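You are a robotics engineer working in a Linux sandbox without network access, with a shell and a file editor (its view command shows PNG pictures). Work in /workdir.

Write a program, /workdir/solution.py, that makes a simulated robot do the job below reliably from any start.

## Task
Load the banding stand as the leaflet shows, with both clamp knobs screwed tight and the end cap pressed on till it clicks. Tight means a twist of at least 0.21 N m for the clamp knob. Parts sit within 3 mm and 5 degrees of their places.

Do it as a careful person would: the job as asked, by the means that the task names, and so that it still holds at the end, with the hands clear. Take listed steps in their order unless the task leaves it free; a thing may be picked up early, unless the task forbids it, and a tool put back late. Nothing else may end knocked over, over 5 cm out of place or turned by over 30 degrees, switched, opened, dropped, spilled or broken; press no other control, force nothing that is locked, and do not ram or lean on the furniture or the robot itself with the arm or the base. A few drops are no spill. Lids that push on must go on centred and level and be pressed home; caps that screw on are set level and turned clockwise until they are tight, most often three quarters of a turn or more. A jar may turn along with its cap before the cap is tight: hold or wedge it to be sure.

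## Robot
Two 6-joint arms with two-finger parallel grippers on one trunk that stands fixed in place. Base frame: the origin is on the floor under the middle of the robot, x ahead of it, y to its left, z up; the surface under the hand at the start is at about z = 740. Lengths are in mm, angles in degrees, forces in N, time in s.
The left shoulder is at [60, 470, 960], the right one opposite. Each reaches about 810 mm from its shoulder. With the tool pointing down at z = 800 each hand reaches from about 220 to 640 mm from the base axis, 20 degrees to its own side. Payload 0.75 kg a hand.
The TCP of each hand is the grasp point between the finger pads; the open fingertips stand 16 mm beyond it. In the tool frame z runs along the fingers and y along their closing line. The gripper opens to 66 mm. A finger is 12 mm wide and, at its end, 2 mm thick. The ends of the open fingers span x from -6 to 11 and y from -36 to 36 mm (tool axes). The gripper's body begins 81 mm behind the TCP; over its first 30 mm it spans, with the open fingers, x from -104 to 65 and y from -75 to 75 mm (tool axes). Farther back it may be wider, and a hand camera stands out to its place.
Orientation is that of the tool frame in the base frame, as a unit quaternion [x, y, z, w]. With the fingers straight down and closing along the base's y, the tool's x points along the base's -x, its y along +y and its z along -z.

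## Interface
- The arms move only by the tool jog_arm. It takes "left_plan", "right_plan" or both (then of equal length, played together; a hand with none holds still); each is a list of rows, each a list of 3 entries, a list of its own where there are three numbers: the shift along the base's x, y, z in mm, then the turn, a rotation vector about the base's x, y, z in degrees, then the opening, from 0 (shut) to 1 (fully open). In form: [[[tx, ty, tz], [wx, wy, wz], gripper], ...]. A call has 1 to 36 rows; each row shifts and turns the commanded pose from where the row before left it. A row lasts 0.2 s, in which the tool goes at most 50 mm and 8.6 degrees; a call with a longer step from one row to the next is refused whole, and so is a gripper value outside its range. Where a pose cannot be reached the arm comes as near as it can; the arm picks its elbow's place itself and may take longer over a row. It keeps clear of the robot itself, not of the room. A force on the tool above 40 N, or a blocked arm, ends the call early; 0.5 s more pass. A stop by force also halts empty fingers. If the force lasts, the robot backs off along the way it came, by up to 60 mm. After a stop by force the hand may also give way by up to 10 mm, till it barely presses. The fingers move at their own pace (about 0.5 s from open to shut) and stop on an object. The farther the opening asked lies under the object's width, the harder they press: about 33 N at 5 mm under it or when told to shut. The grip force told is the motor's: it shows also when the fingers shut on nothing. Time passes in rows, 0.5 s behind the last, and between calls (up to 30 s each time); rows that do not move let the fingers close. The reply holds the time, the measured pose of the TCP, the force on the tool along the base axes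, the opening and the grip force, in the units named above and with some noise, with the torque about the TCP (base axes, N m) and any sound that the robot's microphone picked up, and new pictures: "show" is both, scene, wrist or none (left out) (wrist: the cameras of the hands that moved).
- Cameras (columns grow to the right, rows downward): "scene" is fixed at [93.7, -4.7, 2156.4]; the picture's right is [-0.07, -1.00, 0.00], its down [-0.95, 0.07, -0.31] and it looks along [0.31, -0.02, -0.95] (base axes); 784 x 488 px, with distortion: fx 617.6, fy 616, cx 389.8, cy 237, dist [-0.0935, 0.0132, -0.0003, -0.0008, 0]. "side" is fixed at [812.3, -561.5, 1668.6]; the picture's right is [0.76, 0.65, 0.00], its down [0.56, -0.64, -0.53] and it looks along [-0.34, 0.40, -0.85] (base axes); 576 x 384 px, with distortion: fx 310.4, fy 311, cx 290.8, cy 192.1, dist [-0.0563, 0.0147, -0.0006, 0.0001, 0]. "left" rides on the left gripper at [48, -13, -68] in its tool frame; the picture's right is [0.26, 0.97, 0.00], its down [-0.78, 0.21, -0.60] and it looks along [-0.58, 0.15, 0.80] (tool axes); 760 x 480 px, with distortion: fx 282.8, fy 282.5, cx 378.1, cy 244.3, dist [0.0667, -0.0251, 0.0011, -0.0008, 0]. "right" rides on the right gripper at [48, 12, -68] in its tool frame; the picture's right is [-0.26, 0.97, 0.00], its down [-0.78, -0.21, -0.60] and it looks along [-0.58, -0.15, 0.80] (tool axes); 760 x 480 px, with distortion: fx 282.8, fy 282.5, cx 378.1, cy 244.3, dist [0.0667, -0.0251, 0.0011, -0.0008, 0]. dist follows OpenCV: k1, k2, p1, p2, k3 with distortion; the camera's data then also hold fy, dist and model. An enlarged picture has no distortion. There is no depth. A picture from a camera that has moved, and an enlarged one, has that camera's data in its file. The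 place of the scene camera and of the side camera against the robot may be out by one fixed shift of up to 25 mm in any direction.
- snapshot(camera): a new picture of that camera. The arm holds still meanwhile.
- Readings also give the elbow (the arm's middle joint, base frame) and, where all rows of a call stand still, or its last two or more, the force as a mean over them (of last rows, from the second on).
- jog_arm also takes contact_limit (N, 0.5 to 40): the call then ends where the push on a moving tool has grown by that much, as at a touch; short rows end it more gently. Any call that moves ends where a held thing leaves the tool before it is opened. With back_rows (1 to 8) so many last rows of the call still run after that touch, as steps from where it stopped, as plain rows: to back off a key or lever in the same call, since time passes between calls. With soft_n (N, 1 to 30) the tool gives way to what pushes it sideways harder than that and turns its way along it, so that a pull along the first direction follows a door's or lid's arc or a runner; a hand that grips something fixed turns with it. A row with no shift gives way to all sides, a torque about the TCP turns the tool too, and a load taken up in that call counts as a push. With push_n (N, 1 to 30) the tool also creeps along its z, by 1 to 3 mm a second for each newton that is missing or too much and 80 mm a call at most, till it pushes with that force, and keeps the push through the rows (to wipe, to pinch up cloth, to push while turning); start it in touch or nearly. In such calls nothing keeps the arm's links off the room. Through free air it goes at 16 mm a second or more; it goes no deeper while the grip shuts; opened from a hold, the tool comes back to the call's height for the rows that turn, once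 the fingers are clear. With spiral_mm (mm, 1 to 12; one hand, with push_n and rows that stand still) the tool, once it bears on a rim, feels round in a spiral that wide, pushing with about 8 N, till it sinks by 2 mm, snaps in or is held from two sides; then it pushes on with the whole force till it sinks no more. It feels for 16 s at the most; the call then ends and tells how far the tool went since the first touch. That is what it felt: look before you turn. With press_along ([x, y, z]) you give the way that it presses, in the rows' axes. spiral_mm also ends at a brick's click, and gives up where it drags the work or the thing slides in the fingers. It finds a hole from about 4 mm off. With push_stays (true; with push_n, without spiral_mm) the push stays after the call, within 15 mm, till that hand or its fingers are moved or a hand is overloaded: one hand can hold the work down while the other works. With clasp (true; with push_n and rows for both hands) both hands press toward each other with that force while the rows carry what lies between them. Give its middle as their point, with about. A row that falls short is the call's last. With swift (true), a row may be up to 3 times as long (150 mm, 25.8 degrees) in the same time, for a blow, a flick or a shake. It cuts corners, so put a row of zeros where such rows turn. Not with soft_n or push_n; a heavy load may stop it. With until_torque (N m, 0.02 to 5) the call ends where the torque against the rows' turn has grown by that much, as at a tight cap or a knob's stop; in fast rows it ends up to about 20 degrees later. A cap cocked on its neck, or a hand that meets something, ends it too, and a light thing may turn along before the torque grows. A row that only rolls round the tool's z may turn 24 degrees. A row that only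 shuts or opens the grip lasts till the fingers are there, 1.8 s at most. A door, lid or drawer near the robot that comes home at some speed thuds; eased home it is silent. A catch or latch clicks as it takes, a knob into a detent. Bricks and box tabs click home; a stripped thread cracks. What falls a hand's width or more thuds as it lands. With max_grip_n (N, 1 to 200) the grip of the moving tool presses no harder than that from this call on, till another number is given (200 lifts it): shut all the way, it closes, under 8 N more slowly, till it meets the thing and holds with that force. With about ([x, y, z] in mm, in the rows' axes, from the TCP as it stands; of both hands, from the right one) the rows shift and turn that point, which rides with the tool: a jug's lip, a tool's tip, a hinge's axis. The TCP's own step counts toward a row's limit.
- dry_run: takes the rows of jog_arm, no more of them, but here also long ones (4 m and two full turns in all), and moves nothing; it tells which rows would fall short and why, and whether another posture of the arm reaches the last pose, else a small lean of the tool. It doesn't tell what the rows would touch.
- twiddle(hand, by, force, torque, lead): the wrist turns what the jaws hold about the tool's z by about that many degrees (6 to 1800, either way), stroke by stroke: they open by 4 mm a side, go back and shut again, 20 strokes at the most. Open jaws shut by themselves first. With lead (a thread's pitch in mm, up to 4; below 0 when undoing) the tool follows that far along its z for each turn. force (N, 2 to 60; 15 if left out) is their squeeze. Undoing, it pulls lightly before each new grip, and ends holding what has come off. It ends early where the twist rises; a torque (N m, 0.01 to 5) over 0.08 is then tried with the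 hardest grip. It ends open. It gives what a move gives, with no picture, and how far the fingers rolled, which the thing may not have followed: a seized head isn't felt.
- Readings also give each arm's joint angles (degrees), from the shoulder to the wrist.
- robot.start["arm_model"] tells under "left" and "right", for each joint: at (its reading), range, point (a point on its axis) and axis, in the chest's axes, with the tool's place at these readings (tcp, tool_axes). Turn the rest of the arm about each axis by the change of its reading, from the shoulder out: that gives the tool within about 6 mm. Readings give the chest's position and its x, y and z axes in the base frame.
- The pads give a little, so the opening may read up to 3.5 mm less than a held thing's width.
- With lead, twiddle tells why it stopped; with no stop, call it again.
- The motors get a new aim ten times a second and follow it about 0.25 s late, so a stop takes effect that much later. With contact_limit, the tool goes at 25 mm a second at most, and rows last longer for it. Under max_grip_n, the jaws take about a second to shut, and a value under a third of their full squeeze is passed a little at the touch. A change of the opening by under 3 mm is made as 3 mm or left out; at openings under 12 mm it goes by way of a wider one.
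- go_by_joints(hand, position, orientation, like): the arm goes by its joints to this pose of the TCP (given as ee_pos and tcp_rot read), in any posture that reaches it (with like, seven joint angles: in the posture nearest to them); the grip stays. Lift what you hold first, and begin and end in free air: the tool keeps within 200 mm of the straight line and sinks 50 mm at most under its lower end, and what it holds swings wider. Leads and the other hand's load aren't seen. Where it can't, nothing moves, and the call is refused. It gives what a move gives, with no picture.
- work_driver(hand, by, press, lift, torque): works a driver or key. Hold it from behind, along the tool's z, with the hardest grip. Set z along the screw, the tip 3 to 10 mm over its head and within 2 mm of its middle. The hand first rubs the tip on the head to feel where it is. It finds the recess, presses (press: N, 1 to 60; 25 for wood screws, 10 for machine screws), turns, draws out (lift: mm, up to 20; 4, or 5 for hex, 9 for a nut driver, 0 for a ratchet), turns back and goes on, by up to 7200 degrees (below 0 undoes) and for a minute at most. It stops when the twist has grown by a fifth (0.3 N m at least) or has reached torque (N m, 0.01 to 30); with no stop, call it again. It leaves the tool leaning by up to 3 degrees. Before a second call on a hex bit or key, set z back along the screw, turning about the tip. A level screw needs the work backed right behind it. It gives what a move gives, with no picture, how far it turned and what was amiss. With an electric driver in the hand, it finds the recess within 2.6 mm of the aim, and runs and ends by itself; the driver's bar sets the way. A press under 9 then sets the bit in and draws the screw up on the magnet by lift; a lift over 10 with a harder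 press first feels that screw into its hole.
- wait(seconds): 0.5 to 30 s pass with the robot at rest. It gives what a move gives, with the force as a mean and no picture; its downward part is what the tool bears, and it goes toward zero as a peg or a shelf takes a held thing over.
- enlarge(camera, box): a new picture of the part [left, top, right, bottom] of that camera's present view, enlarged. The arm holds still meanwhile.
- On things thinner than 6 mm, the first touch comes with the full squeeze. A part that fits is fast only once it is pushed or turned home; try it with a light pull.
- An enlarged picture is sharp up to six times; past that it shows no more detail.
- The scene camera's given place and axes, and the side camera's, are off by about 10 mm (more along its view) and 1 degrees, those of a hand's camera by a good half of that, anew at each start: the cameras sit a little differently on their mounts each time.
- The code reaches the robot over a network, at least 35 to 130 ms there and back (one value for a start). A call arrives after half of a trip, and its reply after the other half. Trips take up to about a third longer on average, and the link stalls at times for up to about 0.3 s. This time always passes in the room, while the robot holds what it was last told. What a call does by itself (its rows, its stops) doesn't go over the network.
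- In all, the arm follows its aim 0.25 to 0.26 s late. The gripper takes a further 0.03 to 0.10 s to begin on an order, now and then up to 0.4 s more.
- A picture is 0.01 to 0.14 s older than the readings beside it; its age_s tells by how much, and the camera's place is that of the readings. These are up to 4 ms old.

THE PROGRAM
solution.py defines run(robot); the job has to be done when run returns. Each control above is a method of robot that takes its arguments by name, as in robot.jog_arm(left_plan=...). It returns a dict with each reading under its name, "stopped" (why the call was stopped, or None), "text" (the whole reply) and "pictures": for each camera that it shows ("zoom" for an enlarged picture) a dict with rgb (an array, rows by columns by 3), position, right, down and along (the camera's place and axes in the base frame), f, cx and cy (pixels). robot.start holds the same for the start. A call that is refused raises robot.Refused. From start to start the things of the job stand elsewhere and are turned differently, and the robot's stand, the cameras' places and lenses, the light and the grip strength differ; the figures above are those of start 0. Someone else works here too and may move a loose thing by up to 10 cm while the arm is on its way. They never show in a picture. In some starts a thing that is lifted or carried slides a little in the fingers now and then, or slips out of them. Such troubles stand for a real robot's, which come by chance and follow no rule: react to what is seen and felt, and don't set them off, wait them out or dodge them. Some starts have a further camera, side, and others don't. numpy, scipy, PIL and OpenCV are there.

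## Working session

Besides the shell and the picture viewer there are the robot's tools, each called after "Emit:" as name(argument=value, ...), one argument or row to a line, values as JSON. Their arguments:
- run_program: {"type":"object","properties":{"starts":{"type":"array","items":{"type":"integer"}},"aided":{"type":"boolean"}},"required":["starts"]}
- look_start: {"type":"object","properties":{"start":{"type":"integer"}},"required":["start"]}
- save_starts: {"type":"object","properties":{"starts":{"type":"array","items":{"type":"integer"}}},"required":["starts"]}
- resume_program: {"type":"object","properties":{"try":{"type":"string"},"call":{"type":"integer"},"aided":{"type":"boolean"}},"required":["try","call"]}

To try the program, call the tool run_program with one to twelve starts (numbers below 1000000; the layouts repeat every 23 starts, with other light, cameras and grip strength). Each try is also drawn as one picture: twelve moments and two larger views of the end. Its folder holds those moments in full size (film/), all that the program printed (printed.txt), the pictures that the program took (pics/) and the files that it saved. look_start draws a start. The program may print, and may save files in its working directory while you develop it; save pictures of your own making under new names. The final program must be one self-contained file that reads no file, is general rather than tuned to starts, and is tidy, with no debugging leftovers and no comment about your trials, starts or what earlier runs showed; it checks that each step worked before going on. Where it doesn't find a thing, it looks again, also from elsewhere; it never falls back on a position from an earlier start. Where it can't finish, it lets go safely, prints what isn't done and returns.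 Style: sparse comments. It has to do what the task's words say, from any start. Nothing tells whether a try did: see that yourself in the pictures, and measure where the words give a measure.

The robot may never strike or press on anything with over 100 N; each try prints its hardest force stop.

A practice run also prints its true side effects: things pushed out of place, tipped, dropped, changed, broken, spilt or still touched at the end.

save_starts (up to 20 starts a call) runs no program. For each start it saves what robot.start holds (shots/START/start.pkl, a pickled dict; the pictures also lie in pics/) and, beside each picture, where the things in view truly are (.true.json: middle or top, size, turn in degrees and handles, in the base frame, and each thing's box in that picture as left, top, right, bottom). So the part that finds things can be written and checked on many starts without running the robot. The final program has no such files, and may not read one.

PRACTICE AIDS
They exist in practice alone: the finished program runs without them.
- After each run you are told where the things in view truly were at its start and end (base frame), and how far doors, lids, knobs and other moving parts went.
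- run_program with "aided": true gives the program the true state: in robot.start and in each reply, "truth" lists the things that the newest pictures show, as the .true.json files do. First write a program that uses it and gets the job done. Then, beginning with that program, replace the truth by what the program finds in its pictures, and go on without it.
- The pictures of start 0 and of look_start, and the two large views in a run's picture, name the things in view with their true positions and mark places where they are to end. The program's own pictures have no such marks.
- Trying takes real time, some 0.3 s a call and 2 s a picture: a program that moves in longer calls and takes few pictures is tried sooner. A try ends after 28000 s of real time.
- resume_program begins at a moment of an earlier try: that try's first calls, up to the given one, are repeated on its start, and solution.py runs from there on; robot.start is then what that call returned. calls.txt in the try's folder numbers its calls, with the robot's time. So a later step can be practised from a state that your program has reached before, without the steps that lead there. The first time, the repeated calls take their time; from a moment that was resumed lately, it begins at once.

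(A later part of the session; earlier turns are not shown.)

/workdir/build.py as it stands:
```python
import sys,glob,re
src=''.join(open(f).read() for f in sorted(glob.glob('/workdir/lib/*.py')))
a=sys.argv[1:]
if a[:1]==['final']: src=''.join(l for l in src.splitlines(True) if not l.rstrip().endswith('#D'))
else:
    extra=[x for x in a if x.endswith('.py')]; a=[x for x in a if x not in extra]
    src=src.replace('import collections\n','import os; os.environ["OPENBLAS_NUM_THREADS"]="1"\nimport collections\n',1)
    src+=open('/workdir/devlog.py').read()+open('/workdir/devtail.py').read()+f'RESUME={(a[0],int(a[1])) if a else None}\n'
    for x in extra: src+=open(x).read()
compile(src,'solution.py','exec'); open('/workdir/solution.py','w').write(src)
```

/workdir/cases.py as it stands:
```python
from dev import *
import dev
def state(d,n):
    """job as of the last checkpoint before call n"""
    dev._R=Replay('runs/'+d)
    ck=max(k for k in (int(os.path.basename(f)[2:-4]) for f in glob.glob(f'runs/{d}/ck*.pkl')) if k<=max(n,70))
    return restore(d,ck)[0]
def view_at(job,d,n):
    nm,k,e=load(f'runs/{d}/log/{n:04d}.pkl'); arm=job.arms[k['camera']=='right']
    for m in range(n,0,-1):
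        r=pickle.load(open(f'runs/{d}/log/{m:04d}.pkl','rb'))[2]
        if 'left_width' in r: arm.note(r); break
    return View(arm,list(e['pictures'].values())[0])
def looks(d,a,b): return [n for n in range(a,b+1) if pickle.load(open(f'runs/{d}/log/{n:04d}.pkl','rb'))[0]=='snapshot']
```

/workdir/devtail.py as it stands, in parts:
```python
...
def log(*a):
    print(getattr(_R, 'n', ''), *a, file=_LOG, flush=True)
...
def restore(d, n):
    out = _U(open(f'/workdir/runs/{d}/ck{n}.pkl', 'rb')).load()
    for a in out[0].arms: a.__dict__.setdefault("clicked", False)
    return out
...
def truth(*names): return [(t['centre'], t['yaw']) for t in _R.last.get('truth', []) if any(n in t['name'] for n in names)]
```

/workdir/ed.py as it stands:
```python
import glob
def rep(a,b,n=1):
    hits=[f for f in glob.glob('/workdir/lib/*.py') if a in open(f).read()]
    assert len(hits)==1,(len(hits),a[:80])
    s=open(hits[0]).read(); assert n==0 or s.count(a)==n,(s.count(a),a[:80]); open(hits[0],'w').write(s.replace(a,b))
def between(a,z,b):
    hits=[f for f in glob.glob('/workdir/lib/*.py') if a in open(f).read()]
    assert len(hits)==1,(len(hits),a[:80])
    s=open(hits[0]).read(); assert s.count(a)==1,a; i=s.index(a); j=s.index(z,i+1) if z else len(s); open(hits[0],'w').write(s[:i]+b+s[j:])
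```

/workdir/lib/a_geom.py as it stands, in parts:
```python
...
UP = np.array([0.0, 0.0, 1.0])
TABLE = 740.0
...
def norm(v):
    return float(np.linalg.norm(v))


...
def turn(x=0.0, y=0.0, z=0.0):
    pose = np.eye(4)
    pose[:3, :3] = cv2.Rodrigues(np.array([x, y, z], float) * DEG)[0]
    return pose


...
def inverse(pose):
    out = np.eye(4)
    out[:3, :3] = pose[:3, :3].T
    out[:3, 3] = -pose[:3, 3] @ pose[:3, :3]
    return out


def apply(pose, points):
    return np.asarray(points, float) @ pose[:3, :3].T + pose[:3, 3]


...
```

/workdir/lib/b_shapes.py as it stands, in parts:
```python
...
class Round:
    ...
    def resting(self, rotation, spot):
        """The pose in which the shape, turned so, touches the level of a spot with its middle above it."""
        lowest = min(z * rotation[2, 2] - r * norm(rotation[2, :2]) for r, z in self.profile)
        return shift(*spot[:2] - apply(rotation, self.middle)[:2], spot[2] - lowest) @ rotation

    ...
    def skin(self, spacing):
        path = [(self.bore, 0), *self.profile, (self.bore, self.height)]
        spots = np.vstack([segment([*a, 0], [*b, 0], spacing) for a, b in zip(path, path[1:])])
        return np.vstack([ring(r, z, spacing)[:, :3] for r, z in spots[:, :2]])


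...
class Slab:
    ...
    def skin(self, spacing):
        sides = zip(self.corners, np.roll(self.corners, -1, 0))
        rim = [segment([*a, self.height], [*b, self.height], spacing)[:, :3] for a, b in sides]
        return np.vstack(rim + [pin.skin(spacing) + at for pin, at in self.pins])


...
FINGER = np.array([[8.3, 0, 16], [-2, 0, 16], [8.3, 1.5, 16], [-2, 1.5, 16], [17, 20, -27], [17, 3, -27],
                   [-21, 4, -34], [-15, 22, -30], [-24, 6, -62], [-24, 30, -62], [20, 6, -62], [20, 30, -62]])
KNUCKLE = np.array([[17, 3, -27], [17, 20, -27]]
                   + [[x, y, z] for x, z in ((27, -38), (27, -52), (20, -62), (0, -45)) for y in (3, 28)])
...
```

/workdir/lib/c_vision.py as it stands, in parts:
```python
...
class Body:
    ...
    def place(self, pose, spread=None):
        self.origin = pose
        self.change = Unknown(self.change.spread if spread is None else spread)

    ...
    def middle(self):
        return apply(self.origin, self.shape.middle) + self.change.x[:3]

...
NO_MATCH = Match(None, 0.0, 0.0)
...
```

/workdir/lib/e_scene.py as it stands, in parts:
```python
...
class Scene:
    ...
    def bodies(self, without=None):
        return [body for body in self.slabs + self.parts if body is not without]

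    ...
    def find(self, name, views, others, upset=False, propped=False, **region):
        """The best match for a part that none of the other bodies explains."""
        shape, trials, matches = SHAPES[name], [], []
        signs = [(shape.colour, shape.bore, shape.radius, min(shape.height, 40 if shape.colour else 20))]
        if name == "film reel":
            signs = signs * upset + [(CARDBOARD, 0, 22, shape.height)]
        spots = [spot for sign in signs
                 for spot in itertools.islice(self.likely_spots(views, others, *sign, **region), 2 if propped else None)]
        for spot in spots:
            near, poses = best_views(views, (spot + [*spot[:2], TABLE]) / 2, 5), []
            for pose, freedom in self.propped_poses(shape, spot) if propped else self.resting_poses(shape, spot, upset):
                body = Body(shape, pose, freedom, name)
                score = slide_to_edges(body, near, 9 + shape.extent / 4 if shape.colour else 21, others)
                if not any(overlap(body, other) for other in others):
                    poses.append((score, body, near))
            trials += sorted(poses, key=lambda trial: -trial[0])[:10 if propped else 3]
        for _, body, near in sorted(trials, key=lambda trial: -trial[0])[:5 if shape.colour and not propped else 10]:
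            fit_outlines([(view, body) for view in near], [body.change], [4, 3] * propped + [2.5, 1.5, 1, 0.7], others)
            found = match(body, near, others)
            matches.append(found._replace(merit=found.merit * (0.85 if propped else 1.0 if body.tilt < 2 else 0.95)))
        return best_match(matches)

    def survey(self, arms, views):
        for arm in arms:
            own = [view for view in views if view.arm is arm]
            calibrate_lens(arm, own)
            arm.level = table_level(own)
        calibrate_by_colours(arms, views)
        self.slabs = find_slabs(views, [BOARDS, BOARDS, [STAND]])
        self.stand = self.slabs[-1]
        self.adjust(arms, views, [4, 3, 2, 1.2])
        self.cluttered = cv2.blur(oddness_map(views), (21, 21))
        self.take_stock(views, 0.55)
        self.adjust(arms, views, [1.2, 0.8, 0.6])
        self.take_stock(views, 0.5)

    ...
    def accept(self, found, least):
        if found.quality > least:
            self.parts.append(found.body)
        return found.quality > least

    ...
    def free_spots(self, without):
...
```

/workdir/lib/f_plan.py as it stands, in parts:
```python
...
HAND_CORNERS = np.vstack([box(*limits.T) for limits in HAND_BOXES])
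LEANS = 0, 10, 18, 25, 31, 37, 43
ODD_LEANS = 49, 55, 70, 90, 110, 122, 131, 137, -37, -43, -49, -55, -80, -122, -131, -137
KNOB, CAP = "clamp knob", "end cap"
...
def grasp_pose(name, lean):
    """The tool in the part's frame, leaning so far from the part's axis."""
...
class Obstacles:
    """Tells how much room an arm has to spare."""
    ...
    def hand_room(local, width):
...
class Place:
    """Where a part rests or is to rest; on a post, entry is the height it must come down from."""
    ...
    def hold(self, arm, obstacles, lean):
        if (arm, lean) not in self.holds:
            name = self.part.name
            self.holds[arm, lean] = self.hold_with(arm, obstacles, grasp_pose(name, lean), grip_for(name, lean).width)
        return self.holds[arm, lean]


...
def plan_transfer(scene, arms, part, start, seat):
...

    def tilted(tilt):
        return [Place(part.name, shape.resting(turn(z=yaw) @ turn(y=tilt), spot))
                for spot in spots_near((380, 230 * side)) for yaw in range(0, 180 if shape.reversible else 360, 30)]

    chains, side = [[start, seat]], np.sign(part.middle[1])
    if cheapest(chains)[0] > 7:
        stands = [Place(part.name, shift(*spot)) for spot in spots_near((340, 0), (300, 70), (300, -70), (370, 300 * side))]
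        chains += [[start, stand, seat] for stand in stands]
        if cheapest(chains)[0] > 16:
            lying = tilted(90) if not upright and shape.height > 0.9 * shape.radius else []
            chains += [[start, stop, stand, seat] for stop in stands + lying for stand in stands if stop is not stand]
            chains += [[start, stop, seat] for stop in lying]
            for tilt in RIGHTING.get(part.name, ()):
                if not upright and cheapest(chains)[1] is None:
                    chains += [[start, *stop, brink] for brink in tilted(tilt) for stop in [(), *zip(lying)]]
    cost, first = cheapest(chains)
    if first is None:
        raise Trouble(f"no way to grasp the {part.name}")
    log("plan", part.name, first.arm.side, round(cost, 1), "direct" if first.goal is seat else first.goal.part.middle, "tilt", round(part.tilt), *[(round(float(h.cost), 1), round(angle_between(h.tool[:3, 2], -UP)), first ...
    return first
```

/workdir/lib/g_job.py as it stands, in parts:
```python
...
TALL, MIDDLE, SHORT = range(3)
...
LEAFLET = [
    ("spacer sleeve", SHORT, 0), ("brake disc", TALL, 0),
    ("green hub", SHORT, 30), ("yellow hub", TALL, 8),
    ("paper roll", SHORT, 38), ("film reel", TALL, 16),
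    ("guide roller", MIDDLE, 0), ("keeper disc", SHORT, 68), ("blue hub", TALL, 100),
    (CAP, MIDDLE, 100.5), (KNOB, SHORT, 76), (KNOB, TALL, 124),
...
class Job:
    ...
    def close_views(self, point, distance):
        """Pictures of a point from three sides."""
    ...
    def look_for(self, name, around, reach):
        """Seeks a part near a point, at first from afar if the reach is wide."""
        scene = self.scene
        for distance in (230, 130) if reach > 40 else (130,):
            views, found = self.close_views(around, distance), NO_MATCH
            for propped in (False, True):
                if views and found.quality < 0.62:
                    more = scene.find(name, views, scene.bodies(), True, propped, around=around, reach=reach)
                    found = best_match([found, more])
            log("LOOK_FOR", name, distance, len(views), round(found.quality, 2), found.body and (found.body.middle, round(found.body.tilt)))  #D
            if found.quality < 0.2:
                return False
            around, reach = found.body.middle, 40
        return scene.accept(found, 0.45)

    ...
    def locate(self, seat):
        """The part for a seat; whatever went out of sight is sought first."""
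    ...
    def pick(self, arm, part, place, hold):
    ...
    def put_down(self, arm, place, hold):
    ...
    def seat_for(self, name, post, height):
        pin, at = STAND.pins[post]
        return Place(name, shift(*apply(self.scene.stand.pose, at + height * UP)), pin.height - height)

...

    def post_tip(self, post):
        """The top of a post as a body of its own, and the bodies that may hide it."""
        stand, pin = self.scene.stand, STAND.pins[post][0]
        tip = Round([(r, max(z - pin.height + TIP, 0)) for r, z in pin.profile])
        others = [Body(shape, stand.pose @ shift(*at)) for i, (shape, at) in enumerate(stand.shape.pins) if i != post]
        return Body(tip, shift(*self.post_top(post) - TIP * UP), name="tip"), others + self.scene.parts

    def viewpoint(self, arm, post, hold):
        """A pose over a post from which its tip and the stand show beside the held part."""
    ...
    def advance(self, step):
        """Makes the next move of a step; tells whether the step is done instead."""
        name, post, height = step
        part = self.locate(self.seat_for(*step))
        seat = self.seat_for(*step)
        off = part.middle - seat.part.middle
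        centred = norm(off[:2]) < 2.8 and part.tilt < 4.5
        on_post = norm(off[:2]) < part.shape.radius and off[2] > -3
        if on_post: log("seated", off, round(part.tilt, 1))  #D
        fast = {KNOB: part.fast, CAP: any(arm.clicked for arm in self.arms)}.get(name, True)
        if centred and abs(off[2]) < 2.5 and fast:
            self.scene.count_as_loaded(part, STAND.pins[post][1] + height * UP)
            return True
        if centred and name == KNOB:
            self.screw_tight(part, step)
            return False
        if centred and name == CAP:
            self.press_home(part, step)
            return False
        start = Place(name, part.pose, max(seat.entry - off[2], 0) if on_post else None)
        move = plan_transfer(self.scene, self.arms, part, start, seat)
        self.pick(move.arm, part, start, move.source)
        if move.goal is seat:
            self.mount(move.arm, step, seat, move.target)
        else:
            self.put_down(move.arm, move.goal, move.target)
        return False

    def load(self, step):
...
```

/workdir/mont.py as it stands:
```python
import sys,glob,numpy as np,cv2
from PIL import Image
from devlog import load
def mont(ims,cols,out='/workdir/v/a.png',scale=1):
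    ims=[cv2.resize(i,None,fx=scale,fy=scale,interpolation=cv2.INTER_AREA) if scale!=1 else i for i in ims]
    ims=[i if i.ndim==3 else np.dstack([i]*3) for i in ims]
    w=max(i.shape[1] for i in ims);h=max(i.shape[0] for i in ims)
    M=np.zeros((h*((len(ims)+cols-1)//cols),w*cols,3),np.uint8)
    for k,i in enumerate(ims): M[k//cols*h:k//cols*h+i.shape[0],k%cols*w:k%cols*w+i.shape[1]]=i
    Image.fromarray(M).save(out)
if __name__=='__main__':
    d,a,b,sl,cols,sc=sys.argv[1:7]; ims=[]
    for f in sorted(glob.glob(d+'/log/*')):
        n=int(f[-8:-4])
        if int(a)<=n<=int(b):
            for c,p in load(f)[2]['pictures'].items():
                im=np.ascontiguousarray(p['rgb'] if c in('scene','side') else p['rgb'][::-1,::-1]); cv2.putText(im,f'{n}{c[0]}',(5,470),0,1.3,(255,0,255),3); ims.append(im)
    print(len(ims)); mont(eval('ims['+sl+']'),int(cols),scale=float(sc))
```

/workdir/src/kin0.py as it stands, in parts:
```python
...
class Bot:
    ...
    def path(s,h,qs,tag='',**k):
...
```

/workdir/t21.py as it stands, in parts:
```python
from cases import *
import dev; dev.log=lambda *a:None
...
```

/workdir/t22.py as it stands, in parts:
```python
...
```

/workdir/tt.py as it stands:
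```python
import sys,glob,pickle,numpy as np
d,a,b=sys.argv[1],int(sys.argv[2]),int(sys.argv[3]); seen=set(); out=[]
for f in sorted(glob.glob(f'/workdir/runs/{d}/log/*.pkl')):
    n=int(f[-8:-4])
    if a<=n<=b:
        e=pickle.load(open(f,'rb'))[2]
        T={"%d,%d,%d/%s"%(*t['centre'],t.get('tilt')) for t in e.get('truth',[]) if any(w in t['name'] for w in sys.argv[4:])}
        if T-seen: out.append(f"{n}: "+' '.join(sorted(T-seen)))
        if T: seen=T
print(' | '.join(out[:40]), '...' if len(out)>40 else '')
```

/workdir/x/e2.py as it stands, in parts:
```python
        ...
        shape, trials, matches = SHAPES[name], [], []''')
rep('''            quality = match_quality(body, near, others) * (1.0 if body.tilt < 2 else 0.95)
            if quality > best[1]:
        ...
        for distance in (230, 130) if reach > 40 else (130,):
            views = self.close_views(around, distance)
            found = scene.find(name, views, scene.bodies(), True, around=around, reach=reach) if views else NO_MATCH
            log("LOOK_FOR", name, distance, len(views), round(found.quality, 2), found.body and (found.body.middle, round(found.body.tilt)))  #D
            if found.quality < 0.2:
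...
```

```bash
cd /workdir && python - <<'EOF'
s=open('cases.py').read()
s=s.replace("ck=max(k for k in (int(os.path.basename(f)[2:-4]) for f in glob.glob(f'runs/{d}/ck*.pkl')) if k<=max(n,70))","ks=[int(os.path.basename(f)[2:-4]) for f in glob.glob(f'runs/{d}/ck*.pkl')]; ck=max([k for k in ks if k<=n] or [min(ks)])")
open('cases.py','w').write(s)
EOF
timeout 560 python t22.py 023 021_start10 021_start8 2>&1 | sed 's/array//; s/\.0,/,/g; s/\., */ /g'; cat x/o1.txt
```

```text
1_start10 64 spacer sleeve 130 0.27 -> 0.6 (([257 480 769.]), 71) ([580, -292, 750.0], 90) 2s
1_start10 70 spacer sleeve 130 0.26 -> 0.62 (([269 477 754.]), 72) ([580, -292, 750.0], 90) 2s
1_start10 76 spacer sleeve 130 0.22 -> 0.6 (([259 478 764.]), 72) ([580, -292, 750.0], 90) 2s
1_start10 382 blue hub 230 0.44 -> 0.85 (([378 35 752.]), 3) ([379, 36, 752.0], 0) 3s
1_start10 388 blue hub 130 0.37 -> 0.82 (([378 36 753.]), 1) ([379, 36, 752.0], 0) 8s
1_start8 63 clamp knob 130 0.29 -> 0.32 (([ 623 -421 760.]), 91) ([548, -357, 755.0], 0) 5s
1_start8 69 clamp knob 130 0.33 -> 0.35 (([ 623 -421 757.]), 95) ([548, -357, 755.0], 0) 5s
1_start8 74 clamp knob 130 0.25 -> 0.39 (([696 129 781.]), 66) ([640, 399, 747.0], 0) 3s
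3_start27 316 film reel 230 0.07 -> 0.54 (([ 670 -317 795.]), 58) ([319, -44, 768.0], 90) 6s
3_start31 63 spacer sleeve 130 0.53 -> 0.52 (([ 625 -414 751.]), 89) ([634, -409, 750.0], 90) 4s
3_start31 68 clamp knob 130 0.3 -> 0.4 (([736 120 779.]), 82) ([640, 399, 747.0], 0) 3s
3_start31 72 clamp knob 130 0.26 -> 0.4 (([709 125 770.]), 66) ([640, 399, 747.0], 0) 3s
3_start31 79 clamp knob 130 0.3 -> 0.28 (([573 -79 773.]), 90) ([548, -357, 755.0], 0) 5s
3_start31 254 paper roll 230 0.18 -> 0.86 (([ 612 -375 767.]), 9) ([620, -371, 767.0], 9) 4s
3_start31 314 paper roll 130 0.44 -> 0.86 (([ 612 -375 767.]), 10) ([620, -371, 767.0], 9) 4s
3_start31 325 paper roll 230 0.24 -> 0.86 (([ 612 -375 767.]), 11) ([620, -371, 767.0], 9) 3s
3_start31 331 paper roll 130 0.45 -> 0.85 (([ 612 -375 767.]), 10) ([620, -371, 767.0], 9) 4s
3_start31 396 paper roll 130 0.43 -> 0.85 (([ 612 -375 767.]), 10) ([620, -371, 767.0], 9) 4s
3_start31 407 paper roll 230 0.24 -> 0.88 (([ 612 -375 767.]), 10) ([620, -371, 767.0], 9) 3s
3_start34 313 film reel 130 0.47 -> 0.8 (([756 354 770.]), 90) ([761, 353, 768.0], 90) 10s
3_start46 124 green hub 230 0.36 -> 0.79 (([432 240 772.]), 44) ([435, 235, 771.0], 44) 3s
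3_start46 130 green hub 130 0.32 -> 0.83 (([432 240 772.]), 44) ([435, 235, 771.0], 44) 4s
3_start46 191 green hub 130 0.31 -> 0.83 (([432 240 772.]), 44) ([435, 235, 771.0], 44) 4s
3_start46 247 green hub 130 0.3 -> 0.83 (([432 240 772.]), 44) ([435, 235, 771.0], 44) 4s
3_start48 83 spacer sleeve 230 0.42 -> 0.46 (([ 635 -281 761.]), 58) ([518, -141, 750.0], 90) 2s
3_start48 89 spacer sleeve 130 0.52 -> 0.55 (([ 520 -143 752.]), 99) ([518, -141, 750.0], 90) 3s
3_start48 346 guide roller 130 0.51 -> 0.92 (([684 313 755.]), 95) ([682, 314, 754.0], 95) 4s
yellow hub | 129: 40/11(1s) 40/8(1s) NO(1s) 40/7(1s) | 180: NO(1s) NO(1s) NO(1s) NO(1s)
green hub | 118: 90/4(7s) 90/3(7s) 90/8(8s) 90/3(7s) | 180: 90/7(7s) 90/8(6s) 90/6(7s) 90/7(7s)
blue hub | 50: 0/3(0s) 0/5(0s) 0/6(3s) 0/4(3s) | 180: 84/8(2s) 84/8(1s) 84/8(1s) 84/8(1s)
end cap | 90: 0/9(1s) 0/8(3s) 90/6(6s) 90/3(7s) | 180: 90/9(5s) 90/8(4s) 90/7(4s) 90/7(5s)
```

```bash
cd /workdir && cat > x/e105.py <<'EOF'
from ed import *
rep('110, 122, 131, 137, -37, -43, -49, -55, -80, -122, -131, -137','110, 131, 137, -37, -43, -49, -55, -80, -126, -131, -137')
rep('lying = tilted(90) if not upright and shape.height > 0.9 * shape.radius else []','can_lie = not upright and shape.height > 0.9 * shape.radius\n            lying = tilted(118 if part.name == "green hub" else 90) if can_lie else []')
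between('            views, found = self.close_views(around, distance), NO_MATCH', '            log("LOOK_FOR"', '''            views = self.close_views(around, distance)
            found = scene.find_anyhow(name, views, around=around, reach=reach) if views else NO_MATCH
''')
rep('''    def survey(self, arms''','''    def find_anyhow(self, name, views, **region):
        found = self.find(name, views, self.bodies(), True, **region)
        if found.quality < 0.62:
            propped = self.find(name, views, self.bodies(), True, True, **region)
            if propped.quality > 0.68:
                return propped
        return found

    def survey(self, arms''')
rep('(0.85 if propped else 1.0 if body.tilt < 2 else 0.95)','(1.0 if body.tilt < 2 else 0.95)')
rep('return scene.accept(found, 0.45)','return scene.accept(found, 0.42)')
EOF
PYTHONPATH=. python x/e105.py && timeout 560 python t21.py yellow green
```

```text
yellow hub | 129: 40/11(1s) 40/8(1s) NO(1s) 40/7(1s) | 180: NO(1s) NO(1s) NO(1s) NO(1s)
green hub | 118: 30/8(4s) 30/9(4s) 118/9(4s) 30/9(3s) | 180: 118/5(4s) 118/5(4s) 118/4(4s) 118/5(4s)
```

```bash
cd /workdir && cat > x/q.py <<'EOF'
from cases import *
import dev; dev.log=lambda *a:None
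job=state('022_start29',60); sc=job.scene; name='yellow hub'
part=next(p for p in sc.parts if p.name==name); O=Obstacles(sc,part); arm=job.arms[1]; S=part.shape
for lean in (122,126,131,-118,-122,-126,-131,-137):
    g=grasp_pose(name,lean); hr=Obstacles.hand_room(apply(inverse(g),S.skin(4.)),65)
    a=Place(name,S.resting(turn(y=180),np.array([400,-20,TABLE]))).hold(arm,O,lean)
    T=S.resting(turn(y=180),np.zeros(3))@g; out=[lean,round(hr,1),'pick',a and round(a.cost,1),'low',round(apply(T,HAND_CORNERS)[:,2].min()),round(apply(T,np.vstack([FINGER,KNUCKLE]))[:,2].min())]
    for xy in ((380,-330),(300,-400),(450,-30)):
        H=[Place(name,S.resting(turn(z=y)@turn(y=67),np.array([*xy,TABLE]))).hold(arm,O,lean) for y in range(0,360,30)]
        out.append(min([round(h.cost,1) for h in H if h],default=None))
    T=min((S.resting(turn(y=67),np.zeros(3))@turn(z=y)@g for y in (0,180)),key=lambda T:T[2,2])
    print(*out,'low',round(apply(T,HAND_CORNERS)[:,2].min()))
EOF
PYTHONPATH=. python x/q.py
```

```text
Traceback (most recent call last):
  File "/workdir/x/q.py", line 1, in <module>
    from cases import *
  File "/workdir/cases.py", line 1, in <module>
    from dev import *
  File "/workdir/dev.py", line 3, in <module>
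    for _f in sorted(glob.glob('/workdir/lib/*.py')): exec(compile(open(_f).read(),_f,'exec'))
                                                      ~~~~^^^^^^^^^^^^^^^^^^^^^^^^^^^^^^^^^^^^
  File "/workdir/lib/a_geom.py", line 8, in <module>
    import cv2
ModuleNotFoundError: No module named 'cv2'
```

```bash
cd /workdir && cp x/q.py q.py && python q.py
```

```text
122 2.1 pick None low -8 18 4.0 4.1 3.9 low 17
126 2.1 pick None low 3 18 6.5 6.6 None low 10
131 2.1 pick 8.0 low 16 18 None None None low 2
-118 2.3 pick None low 2 17 4.1 3.7 4.5 low 10
-122 2.0 pick 8.6 low 10 18 None None None low 2
-126 2.0 pick 6.1 low 17 18 None None None low -8
-131 2.0 pick 2.7 low 25 18 None None None low -22
-137 2.0 pick 1.7 low 35 18 None None None low -38
```

```bash
cd /workdir && cat > x/e106.py <<'EOF'
from ed import *
rep('110, 131, 137, -37, -43, -49, -55, -80, -126, -131, -137','110, 129, 137, -37, -43, -49, -55, -80, -122, -131, -137')
rep('def tilted(tilt):','def tilted(tilt, rise=0):')
rep('turn(y=tilt), spot))\n','turn(y=tilt), spot + rise * UP))\n')
rep('for brink in tilted(tilt) for','for brink in tilted(tilt, 6) for')
EOF
PYTHONPATH=. python x/e106.py && timeout 560 python t21.py yellow && cat > q.py <<'EOF'
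from cases import *
job=state('023_start34',349); sc=job.scene; step=LEAFLET[5]; part=next(p for p in sc.parts if p.name=='film reel'); seat=job.seat_for(*step)
for lean in (31,37,43,49):
    arm=job.arms[1]; h=seat.hold(arm,Obstacles(sc,part),lean)
    if not h: continue
    arm.view=view_at(job,'023_start34',359); part.held=True; part.place(inverse(grasp_pose('film reel',lean))); arm.held=part; t0=time.time()
    job.viewpoint(arm,TALL,h); print(lean,time.time()-t0)
EOF
python q.py
```

```text
yellow hub | 129: 40/10(1s) 40/8(1s) 67/18(1s) 40/7(1s) | 180: 67/13(1s) 67/12(1s) 67/12(1s) 67/12(1s)Traceback (most recent call last):
  File "/workdir/q.py", line 2, in <module>
    job=state('023_start34',349); sc=job.scene; step=LEAFLET[5]; part=next(p for p in sc.parts if p.name=='film reel'); seat=job.seat_for(*step)
                                                                      ~~~~^^^^^^^^^^^^^^^^^^^^^^^^^^^^^^^^^^^^^^^^^^^^
StopIteration
```

```bash
cd /workdir && sed -i "s/state('023_start34',349)/state('023_start34',330)/" q.py && python q.py
```

```text
0 viewpoint [-51.65  39.46   0.  ] 0.99
31 0.7099251747131348
0 viewpoint [-57.72  29.89   0.  ] 0.8
37 0.7054142951965332
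0 viewpoint [-62.03  19.42   0.  ] 0.74
43 0.6767692565917969
0 viewpoint [-64.93  -2.97   0.  ] 0.59
49 0.6410002708435059
```

```bash
cd /workdir && cat > x/e107.py <<'EOF'
from ed import *
rep('''        on_post = norm(off[:2]) < part.shape.radius and off[2] > -3
        if on_post: log(''','''        if self.entry_of(part) is not None: log(''')
rep('max(seat.entry - off[2], 0) if on_post else None)','self.entry_of(part))')
rep('''    def post_tip(self, post):''','''    def entry_of(self, part):
        """How far a part must rise to come off the post that it is on; None if it is on none."""
        return next((max(0, top[2] - part.middle[2] + part.shape.height / 2) for top in map(self.post_top, range(3))
                     if norm((part.middle - top)[:2]) < part.shape.radius), None)

    def post_tip(self, post):''')
EOF
PYTHONPATH=. python x/e107.py; sed -i 's/a.__dict__.setdefault("clicked", False)/a.__dict__.setdefault("span", 0.)/' devtail.py
cat > x/one.py <<'EOF'
def experiment(job, robot):
    job.load(LEAFLET[len(job.scene.loaded)])
EOF
cat > x/flip.py <<'EOF'
def experiment(job, robot):
    for step in LEAFLET[len(job.scene.loaded):][:2]:
        name = step[0]; part = job.locate(job.seat_for(*step)); O = Obstacles(job.scene, part); start = Place(name, part.pose)
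        spots = job.scene.free_spots(part); spot = spots[np.linalg.norm(spots[:, :2] - [380, 200 * np.sign(part.middle[1])], axis=1).argmin()]
        opts = []
        for yaw in range(0, 360, 30):
            P = Place(name, part.shape.resting(turn(z=yaw) @ turn(y=95), spot))
            for arm, lean in itertools.product(job.arms, (49, 55, -43, -49)):
                a, b = start.hold(arm, O, lean), P.hold(arm, O, lean)
                if a and b: opts.append((a.cost + b.cost, arm, a, b, P))
        _, arm, a, b, P = min(opts, key=lambda o: o[0])
        job.pick(arm, part, start, a); job.put_down(arm, P, b)
        log('FLIPPED', truth(name))
        job.load(step)
EOF
ls runs/023_start27/ck58* runs/023_start31/ck24* runs/023_start46/ck11*; grep -m1 "CHECKPOINT green" runs/022_start28/out.txt; python build.py 023_start27 582 x/one.py
```

```text
runs/023_start27/ck584.pkl
runs/023_start31/ck248.pkl
runs/023_start46/ck118.pkl
104 ==== CHECKPOINT green hub t None cpu 27
```

```bash
cd /workdir && python build.py 023_start27 584 x/one.py
```

```text
(no output)
```

Emit:
resume_program(
  try="023_start27",
  call=584,
  aided=true,
)

```text
start 27: the program ran to its end; ended at 1066 s after 58 calls; force stops 0; side effects: none; picture: runs/024_start27/film.png
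truly, at the start (base frame, mm): stand base middle [526.0, -133.0, 813.0], turned -95.0 degrees; brake disc middle [500.0, 107.0, 752.0], turned -94.0 degrees; yellow hub middle [411.0, -545.0, 760.0], turned -18.0 degrees; bundling film reel middle [659.0, 316.0, 795.0], turned 11.0 degrees; blue hub middle [506.0, 197.0, 760.0], turned -94.0 degrees; guide roller middle [590.0, 101.0, 798.0], turned -94.0 degrees; spacer sleeve middle [487.0, -573.0, 763.0], turned 10.0 degrees; green hub middle [520.0, 339.0, 762.0], turned -32.0 degrees; paper band roll middle [558.0, -533.0, 763.0], turned -162.0 degrees; keeper disc middle [414.0, -408.0, 752.0], turned 98.0 degrees; clamp knob middle [596.0, 191.0, 755.0], turned 86.0 degrees; clamp knob middle [416.0, -326.0, 755.0], turned -69.0 degrees; end cap middle [565.0, -403.0, 755.0], turned 87.0 degrees; hub board middle [489.0, -451.0, 753.0], turned -95.0 degrees; hub board middle [551.0, 194.0, 753.0], turned -94.0 degrees
truly, at the end (base frame, mm): stand base middle [526.0, -133.0, 813.0], turned -95.0 degrees; brake disc middle [535.0, -34.0, 758.0], turned -165.0 degrees; yellow hub middle [535.0, -34.0, 774.0], turned 73.0 degrees; bundling film reel middle [535.0, -33.0, 820.0], turned -114.0 degrees; blue hub middle [535.0, -34.0, 866.0], turned -48.0 degrees; guide roller middle [526.0, -134.0, 804.0], turned -146.0 degrees; spacer sleeve middle [517.0, -233.0, 769.0], turned 62.0 degrees; green hub middle [517.0, -233.0, 800.0], turned 162.0 degrees; paper band roll middle [517.0, -233.0, 807.0], turned -142.0 degrees; keeper disc middle [517.0, -233.0, 826.0], turned 113.0 degrees; clamp knob middle [596.0, 191.0, 755.0], turned 86.0 degrees; clamp knob middle [416.0, -326.0, 755.0], turned -69.0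 degrees; end cap middle [565.0, -403.0, 755.0], turned 87.0 degrees; hub board middle [551.0, 194.0, 753.0], turned -94.0 degrees; leaflet middle [784.0, -173.0, 873.0], turned -94.0 degrees; hub board middle [489.0, -451.0, 753.0], turned -95.0 degrees
```

```bash
cd /workdir && python tt.py 024_start27 1 900 blue | cut -c1-400; python build.py 022_start28 104 x/flip.py
```

```text
584: 504,231,760/180 | 602: 504,230,760/180 | 603: 503,231,790/180 | 605: 389,228,804/84 | 607: 388,227,784/84 | 608: 388,227,774/84 | 610: 404,185,752/0 | 629: 405,184,752/0 | 630: 404,186,781/0 | 632: 527,-28,935/0 | 635: 535,-34,901/0 | 636: 536,-34,894/0 | 637: 535,-33,880/0 | 638: 535,-34,866/0 
```

Emit:
resume_program(
  try="022_start28",
  call=104,
  aided=true,
)

```text
start 28: the program ran to its end; ended at 587 s after 249 calls; force stops 0; side effects: none; picture: runs/025_start28/film.png
truly, at the start (base frame, mm): stand base middle [554.0, -129.0, 813.0], turned -87.0 degrees; brake disc middle [503.0, 100.0, 752.0], turned -88.0 degrees; yellow hub middle [456.0, -583.0, 752.0], turned -117.0 degrees; bundling film reel middle [595.0, 348.0, 794.0], turned 69.0 degrees; blue hub middle [500.0, 190.0, 760.0], turned -88.0 degrees; guide roller middle [593.0, 104.0, 798.0], turned -88.0 degrees; spacer sleeve middle [536.0, -380.0, 763.0], turned 52.0 degrees; green hub middle [497.0, 280.0, 764.0], turned -88.0 degrees; paper band roll middle [589.0, -594.0, 760.0], turned -161.0 degrees; keeper disc middle [469.0, -478.0, 749.0], turned -69.0 degrees; clamp knob middle [419.0, 334.0, 747.0], turned 175.0 degrees; clamp knob middle [626.0, -399.0, 755.0], turned -105.0 degrees; end cap middle [665.0, -507.0, 755.0], turned 75.0 degrees; hub board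 middle [545.0, 192.0, 753.0], turned -88.0 degrees; hub board middle [572.0, -448.0, 753.0], turned -85.0 degrees
truly, at the end (base frame, mm): stand base middle [554.0, -129.0, 813.0], turned -87.0 degrees; brake disc middle [550.0, -29.0, 758.0], turned -128.0 degrees; yellow hub middle [549.0, -29.0, 774.0], turned 157.0 degrees; bundling film reel middle [595.0, 348.0, 794.0], turned 69.0 degrees; blue hub middle [500.0, 190.0, 760.0], turned -88.0 degrees; guide roller middle [593.0, 104.0, 798.0], turned -88.0 degrees; spacer sleeve middle [558.0, -229.0, 769.0], turned 54.0 degrees; green hub middle [558.0, -228.0, 800.0], turned -126.0 degrees; paper band roll middle [589.0, -594.0, 760.0], turned -161.0 degrees; keeper disc middle [469.0, -478.0, 749.0], turned -69.0 degrees; clamp knob middle [419.0, 334.0, 747.0], turned 175.0 degrees; clamp knob middle [626.0, -399.0, 755.0], turned -105.0 degrees; end cap middle [665.0, -507.0, 755.0], turned 75.0 degrees; hub board middle [545.0, 192.0, 753.0], turned -88.0 degrees; leaflet middle [819.0, -44.0, 873.0], turned -87.0 degrees; hub board middle [572.0, -448.0, 753.0], turned -85.0 degrees
Trying again: the yellow hub slipped out of the fingers.
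```

```bash
cd /workdir && python tt.py 025_start28 1 230 green | cut -c1-700;  python tt.py 025_start28 170 900 yellow | cut -c1-800; grep -E "TROUBLE|LOOK|REVISED|plan|FLIP|STOP" runs/025_start28/out.txt | sed 's/array//; s/  */ /g' | cut -c1-100
```

```text
104: 497,280,764/0 | 111: 498,281,764/0 | 112: 498,281,796/1 | 114: 389,196,797/95 | 116: 387,198,775/95 | 117: 387,197,767/96 | 118: 387,197,768/96 | 119: 371,169,756/180 | 138: 372,168,756/180 | 139: 370,171,787/180 | 141: 385,227,788/117 | 143: 385,229,768/117 | 144: 387,229,762/117 | 146: 386,230,762/117 | 165: 385,230,762/116 | 166: 383,231,793/116 | 168: 387,229,801/29 | 170: 386,229,782/29 | 171: 386,229,772/29 | 173: 384,223,756/0 | 193: 383,224,787/0 | 195: 324,4,783/0 | 197: 326,5,762/0 | 198: 326,4,756/0 | 199: 327,4,756/0 | 208: 328,3,756/0 | 209: 328,2,787/0 | 211: 556,-190,896/0 | 214: 558,-228,856/0 | 215: 557,-228,850/0 | 216: 558,-228,833/0 | 217: 558,-228,816/0 | 218: 558,-
170: 456,-583,752/0 | 228: 459,-585,752/0 | 229: 458,-584,782/0 | 231: 394,-185,797/96 | 233: 392,-187,774/95 | 234: 393,-185,768/95 | 236: 376,-149,752/180 | 255: 379,-152,752/180 | 256: 378,-153,783/180 | 258: 393,-218,806/66 | 260: 394,-216,786/67 | 261: 393,-217,777/67 | 262: 393,-218,778/67 | 263: 373,-196,752/0 | 282: 374,-195,752/0 | 283: 372,-196,781/1 | 305: 388,-225,752/180 | 306: 387,-225,781/179 | 308: 394,-220,806/66 | 310: 394,-219,787/67 | 311: 393,-218,777/67 | 313: 377,-187,752/0 | 332: 377,-186,752/0 | 333: 376,-187,783/0 | 335: 519,25,935/0 | 338: 551,-30,901/0 | 340: 551,-30,899/0 | 341: 550,-28,893/0 | 342: 550,-29,874/6 | 343: 550,-29,870/5 | 344: 549,-29,869/5 | 345: 549,-29,858/3 | 346: 549,-29,835/3 | 347: 549,-29,815/3 | 348: 549,-29,794/3 | 349: 549,-29,775/3 | 3
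120 FLIPPED [([371.0, 169.0, 756.0], -133.0)]
126 LOOK_FOR green hub 230 3 0.83 (([374.2, 167.8, 756.3]), 180)
132 LOOK_FOR green hub 130 3 0.82 (([374.3, 167.8, 756.5]), 180)
132 plan green hub left 11.8 [390. 228. 762.3] tilt 180 (2.5, 43, [-57, 54, 68, 28, 91, 35]) (0.4, 1
153 LOOK_FOR green hub 230 3 0.85 (([389.4, 228.5, 763.6]), 117)
159 LOOK_FOR green hub 130 3 0.87 (([389.7, 228.6, 763.6]), 117)
159 plan green hub left 7.0 [390. 228. 774.4] tilt 117 (3.0, 47, [-50, 52, 78, 30, 89, 27]) (2.0, 40
180 LOOK_FOR green hub 230 3 0.86 (([387.9, 221.9, 756.2]), 0)
186 LOOK_FOR green hub 130 3 0.8 (([388.1, 222.1, 756.4]), 0)
186 plan green hub left 4.1 [326. 4. 756.] tilt 0 (0.0, 10, [-37, 27, 114, -2, 29, 5]) (0.0, 10, [-6
201 plan green hub right 2.1 direct tilt 0 (0.0, 18, [61, 42, 85, -1, 34, 1]) (0.1, 18, [25, 38, 83,
237 FLIPPED [([376.0, -149.0, 752.0], 113.0)]
243 LOOK_FOR yellow hub 230 3 0.84 (([ 374.2, -151.1, 752.2]), 180)
249 LOOK_FOR yellow hub 130 3 0.83 (([ 374. , -151.1, 752.7]), 180)
249 plan yellow hub right 12.0 [ 390. -220. 777.4] tilt 180 (5.1, 58, [65, 59, 69, -44, 93, 140]) (4
270 LOOK_FOR yellow hub 230 3 0.89 (([ 370.8, -197.8, 752.3]), 0)
276 LOOK_FOR yellow hub 130 3 0.84 (([ 370.9, -197.9, 752.4]), 0)
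276 plan yellow hub right 4.8 direct tilt 0 (1.7, 37, [25, 39, 101, 42, 59, -134]) (1.0, 37, [47, 54
285 STOP stopped in row 7 (right hand): the held thing left the tool; the commanded pose is now the 
285 TROUBLE the yellow hub slipped out of the fingers
293 LOOK_FOR yellow hub 230 3 0.86 (([ 385.3, -227.4, 752.3]), 180)
299 LOOK_FOR yellow hub 130 3 0.79 (([ 385.1, -227.1, 752.7]), 180)
299 plan yellow hub right 12.1 [ 390. -220. 777.4] tilt 180 (5.2, 58, [55, 57, 74, -37, 96, 147]) (4
320 LOOK_FOR yellow hub 230 3 0.89 (([ 374.6, -188.8, 752.2]), 0)
326 LOOK_FOR yellow hub 130 3 0.84 (([ 374.5, -188.9, 752.4]), 0)
326 plan yellow hub right 4.7 direct tilt 0 (1.7, 37, [25, 40, 99, 42, 60, -132]) (1.0, 37, [47, 54,
```

```bash
cd /workdir && ls && wc -l lib/*.py && cat build.py && cat sm.sh
```

```text
build.py
cal.pkl
cases.py
dev.py
devlog.py
devtail.py
ed.py
fake.py
fin.py
lib
lint.py
m.py
mont.py
old
pics
plot.py
q.py
rd.py
runs
shots
sl.sh
sm.sh
snd.py
solution.py
src
start0
t1.py
t10.py
t11.py
t12.py
t13.py
t14.py
t15.py
t16.py
t17.py
t18.py
t19.py
t2.py
t20.py
t21.py
t22.py
t3.py
t4.py
t5.py
t6.py
t7.py
t8.py
t9.py
tt.py
v
x
  145 lib/a_geom.py
  195 lib/b_shapes.py
  381 lib/c_vision.py
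  171 lib/d_arm.py
  266 lib/e_scene.py
  254 lib/f_plan.py
  606 lib/g_job.py
 2018 total
import sys,glob,re
src=''.join(open(f).read() for f in sorted(glob.glob('/workdir/lib/*.py')))
a=sys.argv[1:]
if a[:1]==['final']: src=''.join(l for l in src.splitlines(True) if not l.rstrip().endswith('#D'))
else:
    extra=[x for x in a if x.endswith('.py')]; a=[x for x in a if x not in extra]
    src=src.replace('import collections\n','import os; os.environ["OPENBLAS_NUM_THREADS"]="1"\nimport collections\n',1)
    src+=open('/workdir/devlog.py').read()+open('/workdir/devtail.py').read()+f'RESUME={(a[0],int(a[1])) if a else None}\n'
    for x in extra: src+=open(x).read()
compile(src,'solution.py','exec'); open('/workdir/solution.py','w').write(src)
for d in /workdir/runs/$1*; do echo "## $(basename $d)"; grep -E "survey|TROUBLE|LOOK_|REVISED|REFIT|HEARD|END|Error|Traceback|STOP${2:+|$2}" $d/out.txt | cut -c1-150; grep -v "^Trying" $d/printed.txt | tail -2; done
```

```bash
cd /workdir && python build.py final && wc solution.py && python lint.py 2>&1 | grep -v -E "unused local|Replay|persistent|said|unused tr|unused sys|experiment" | head -40
```

```text
 1992 11363 94530 solution.py
```

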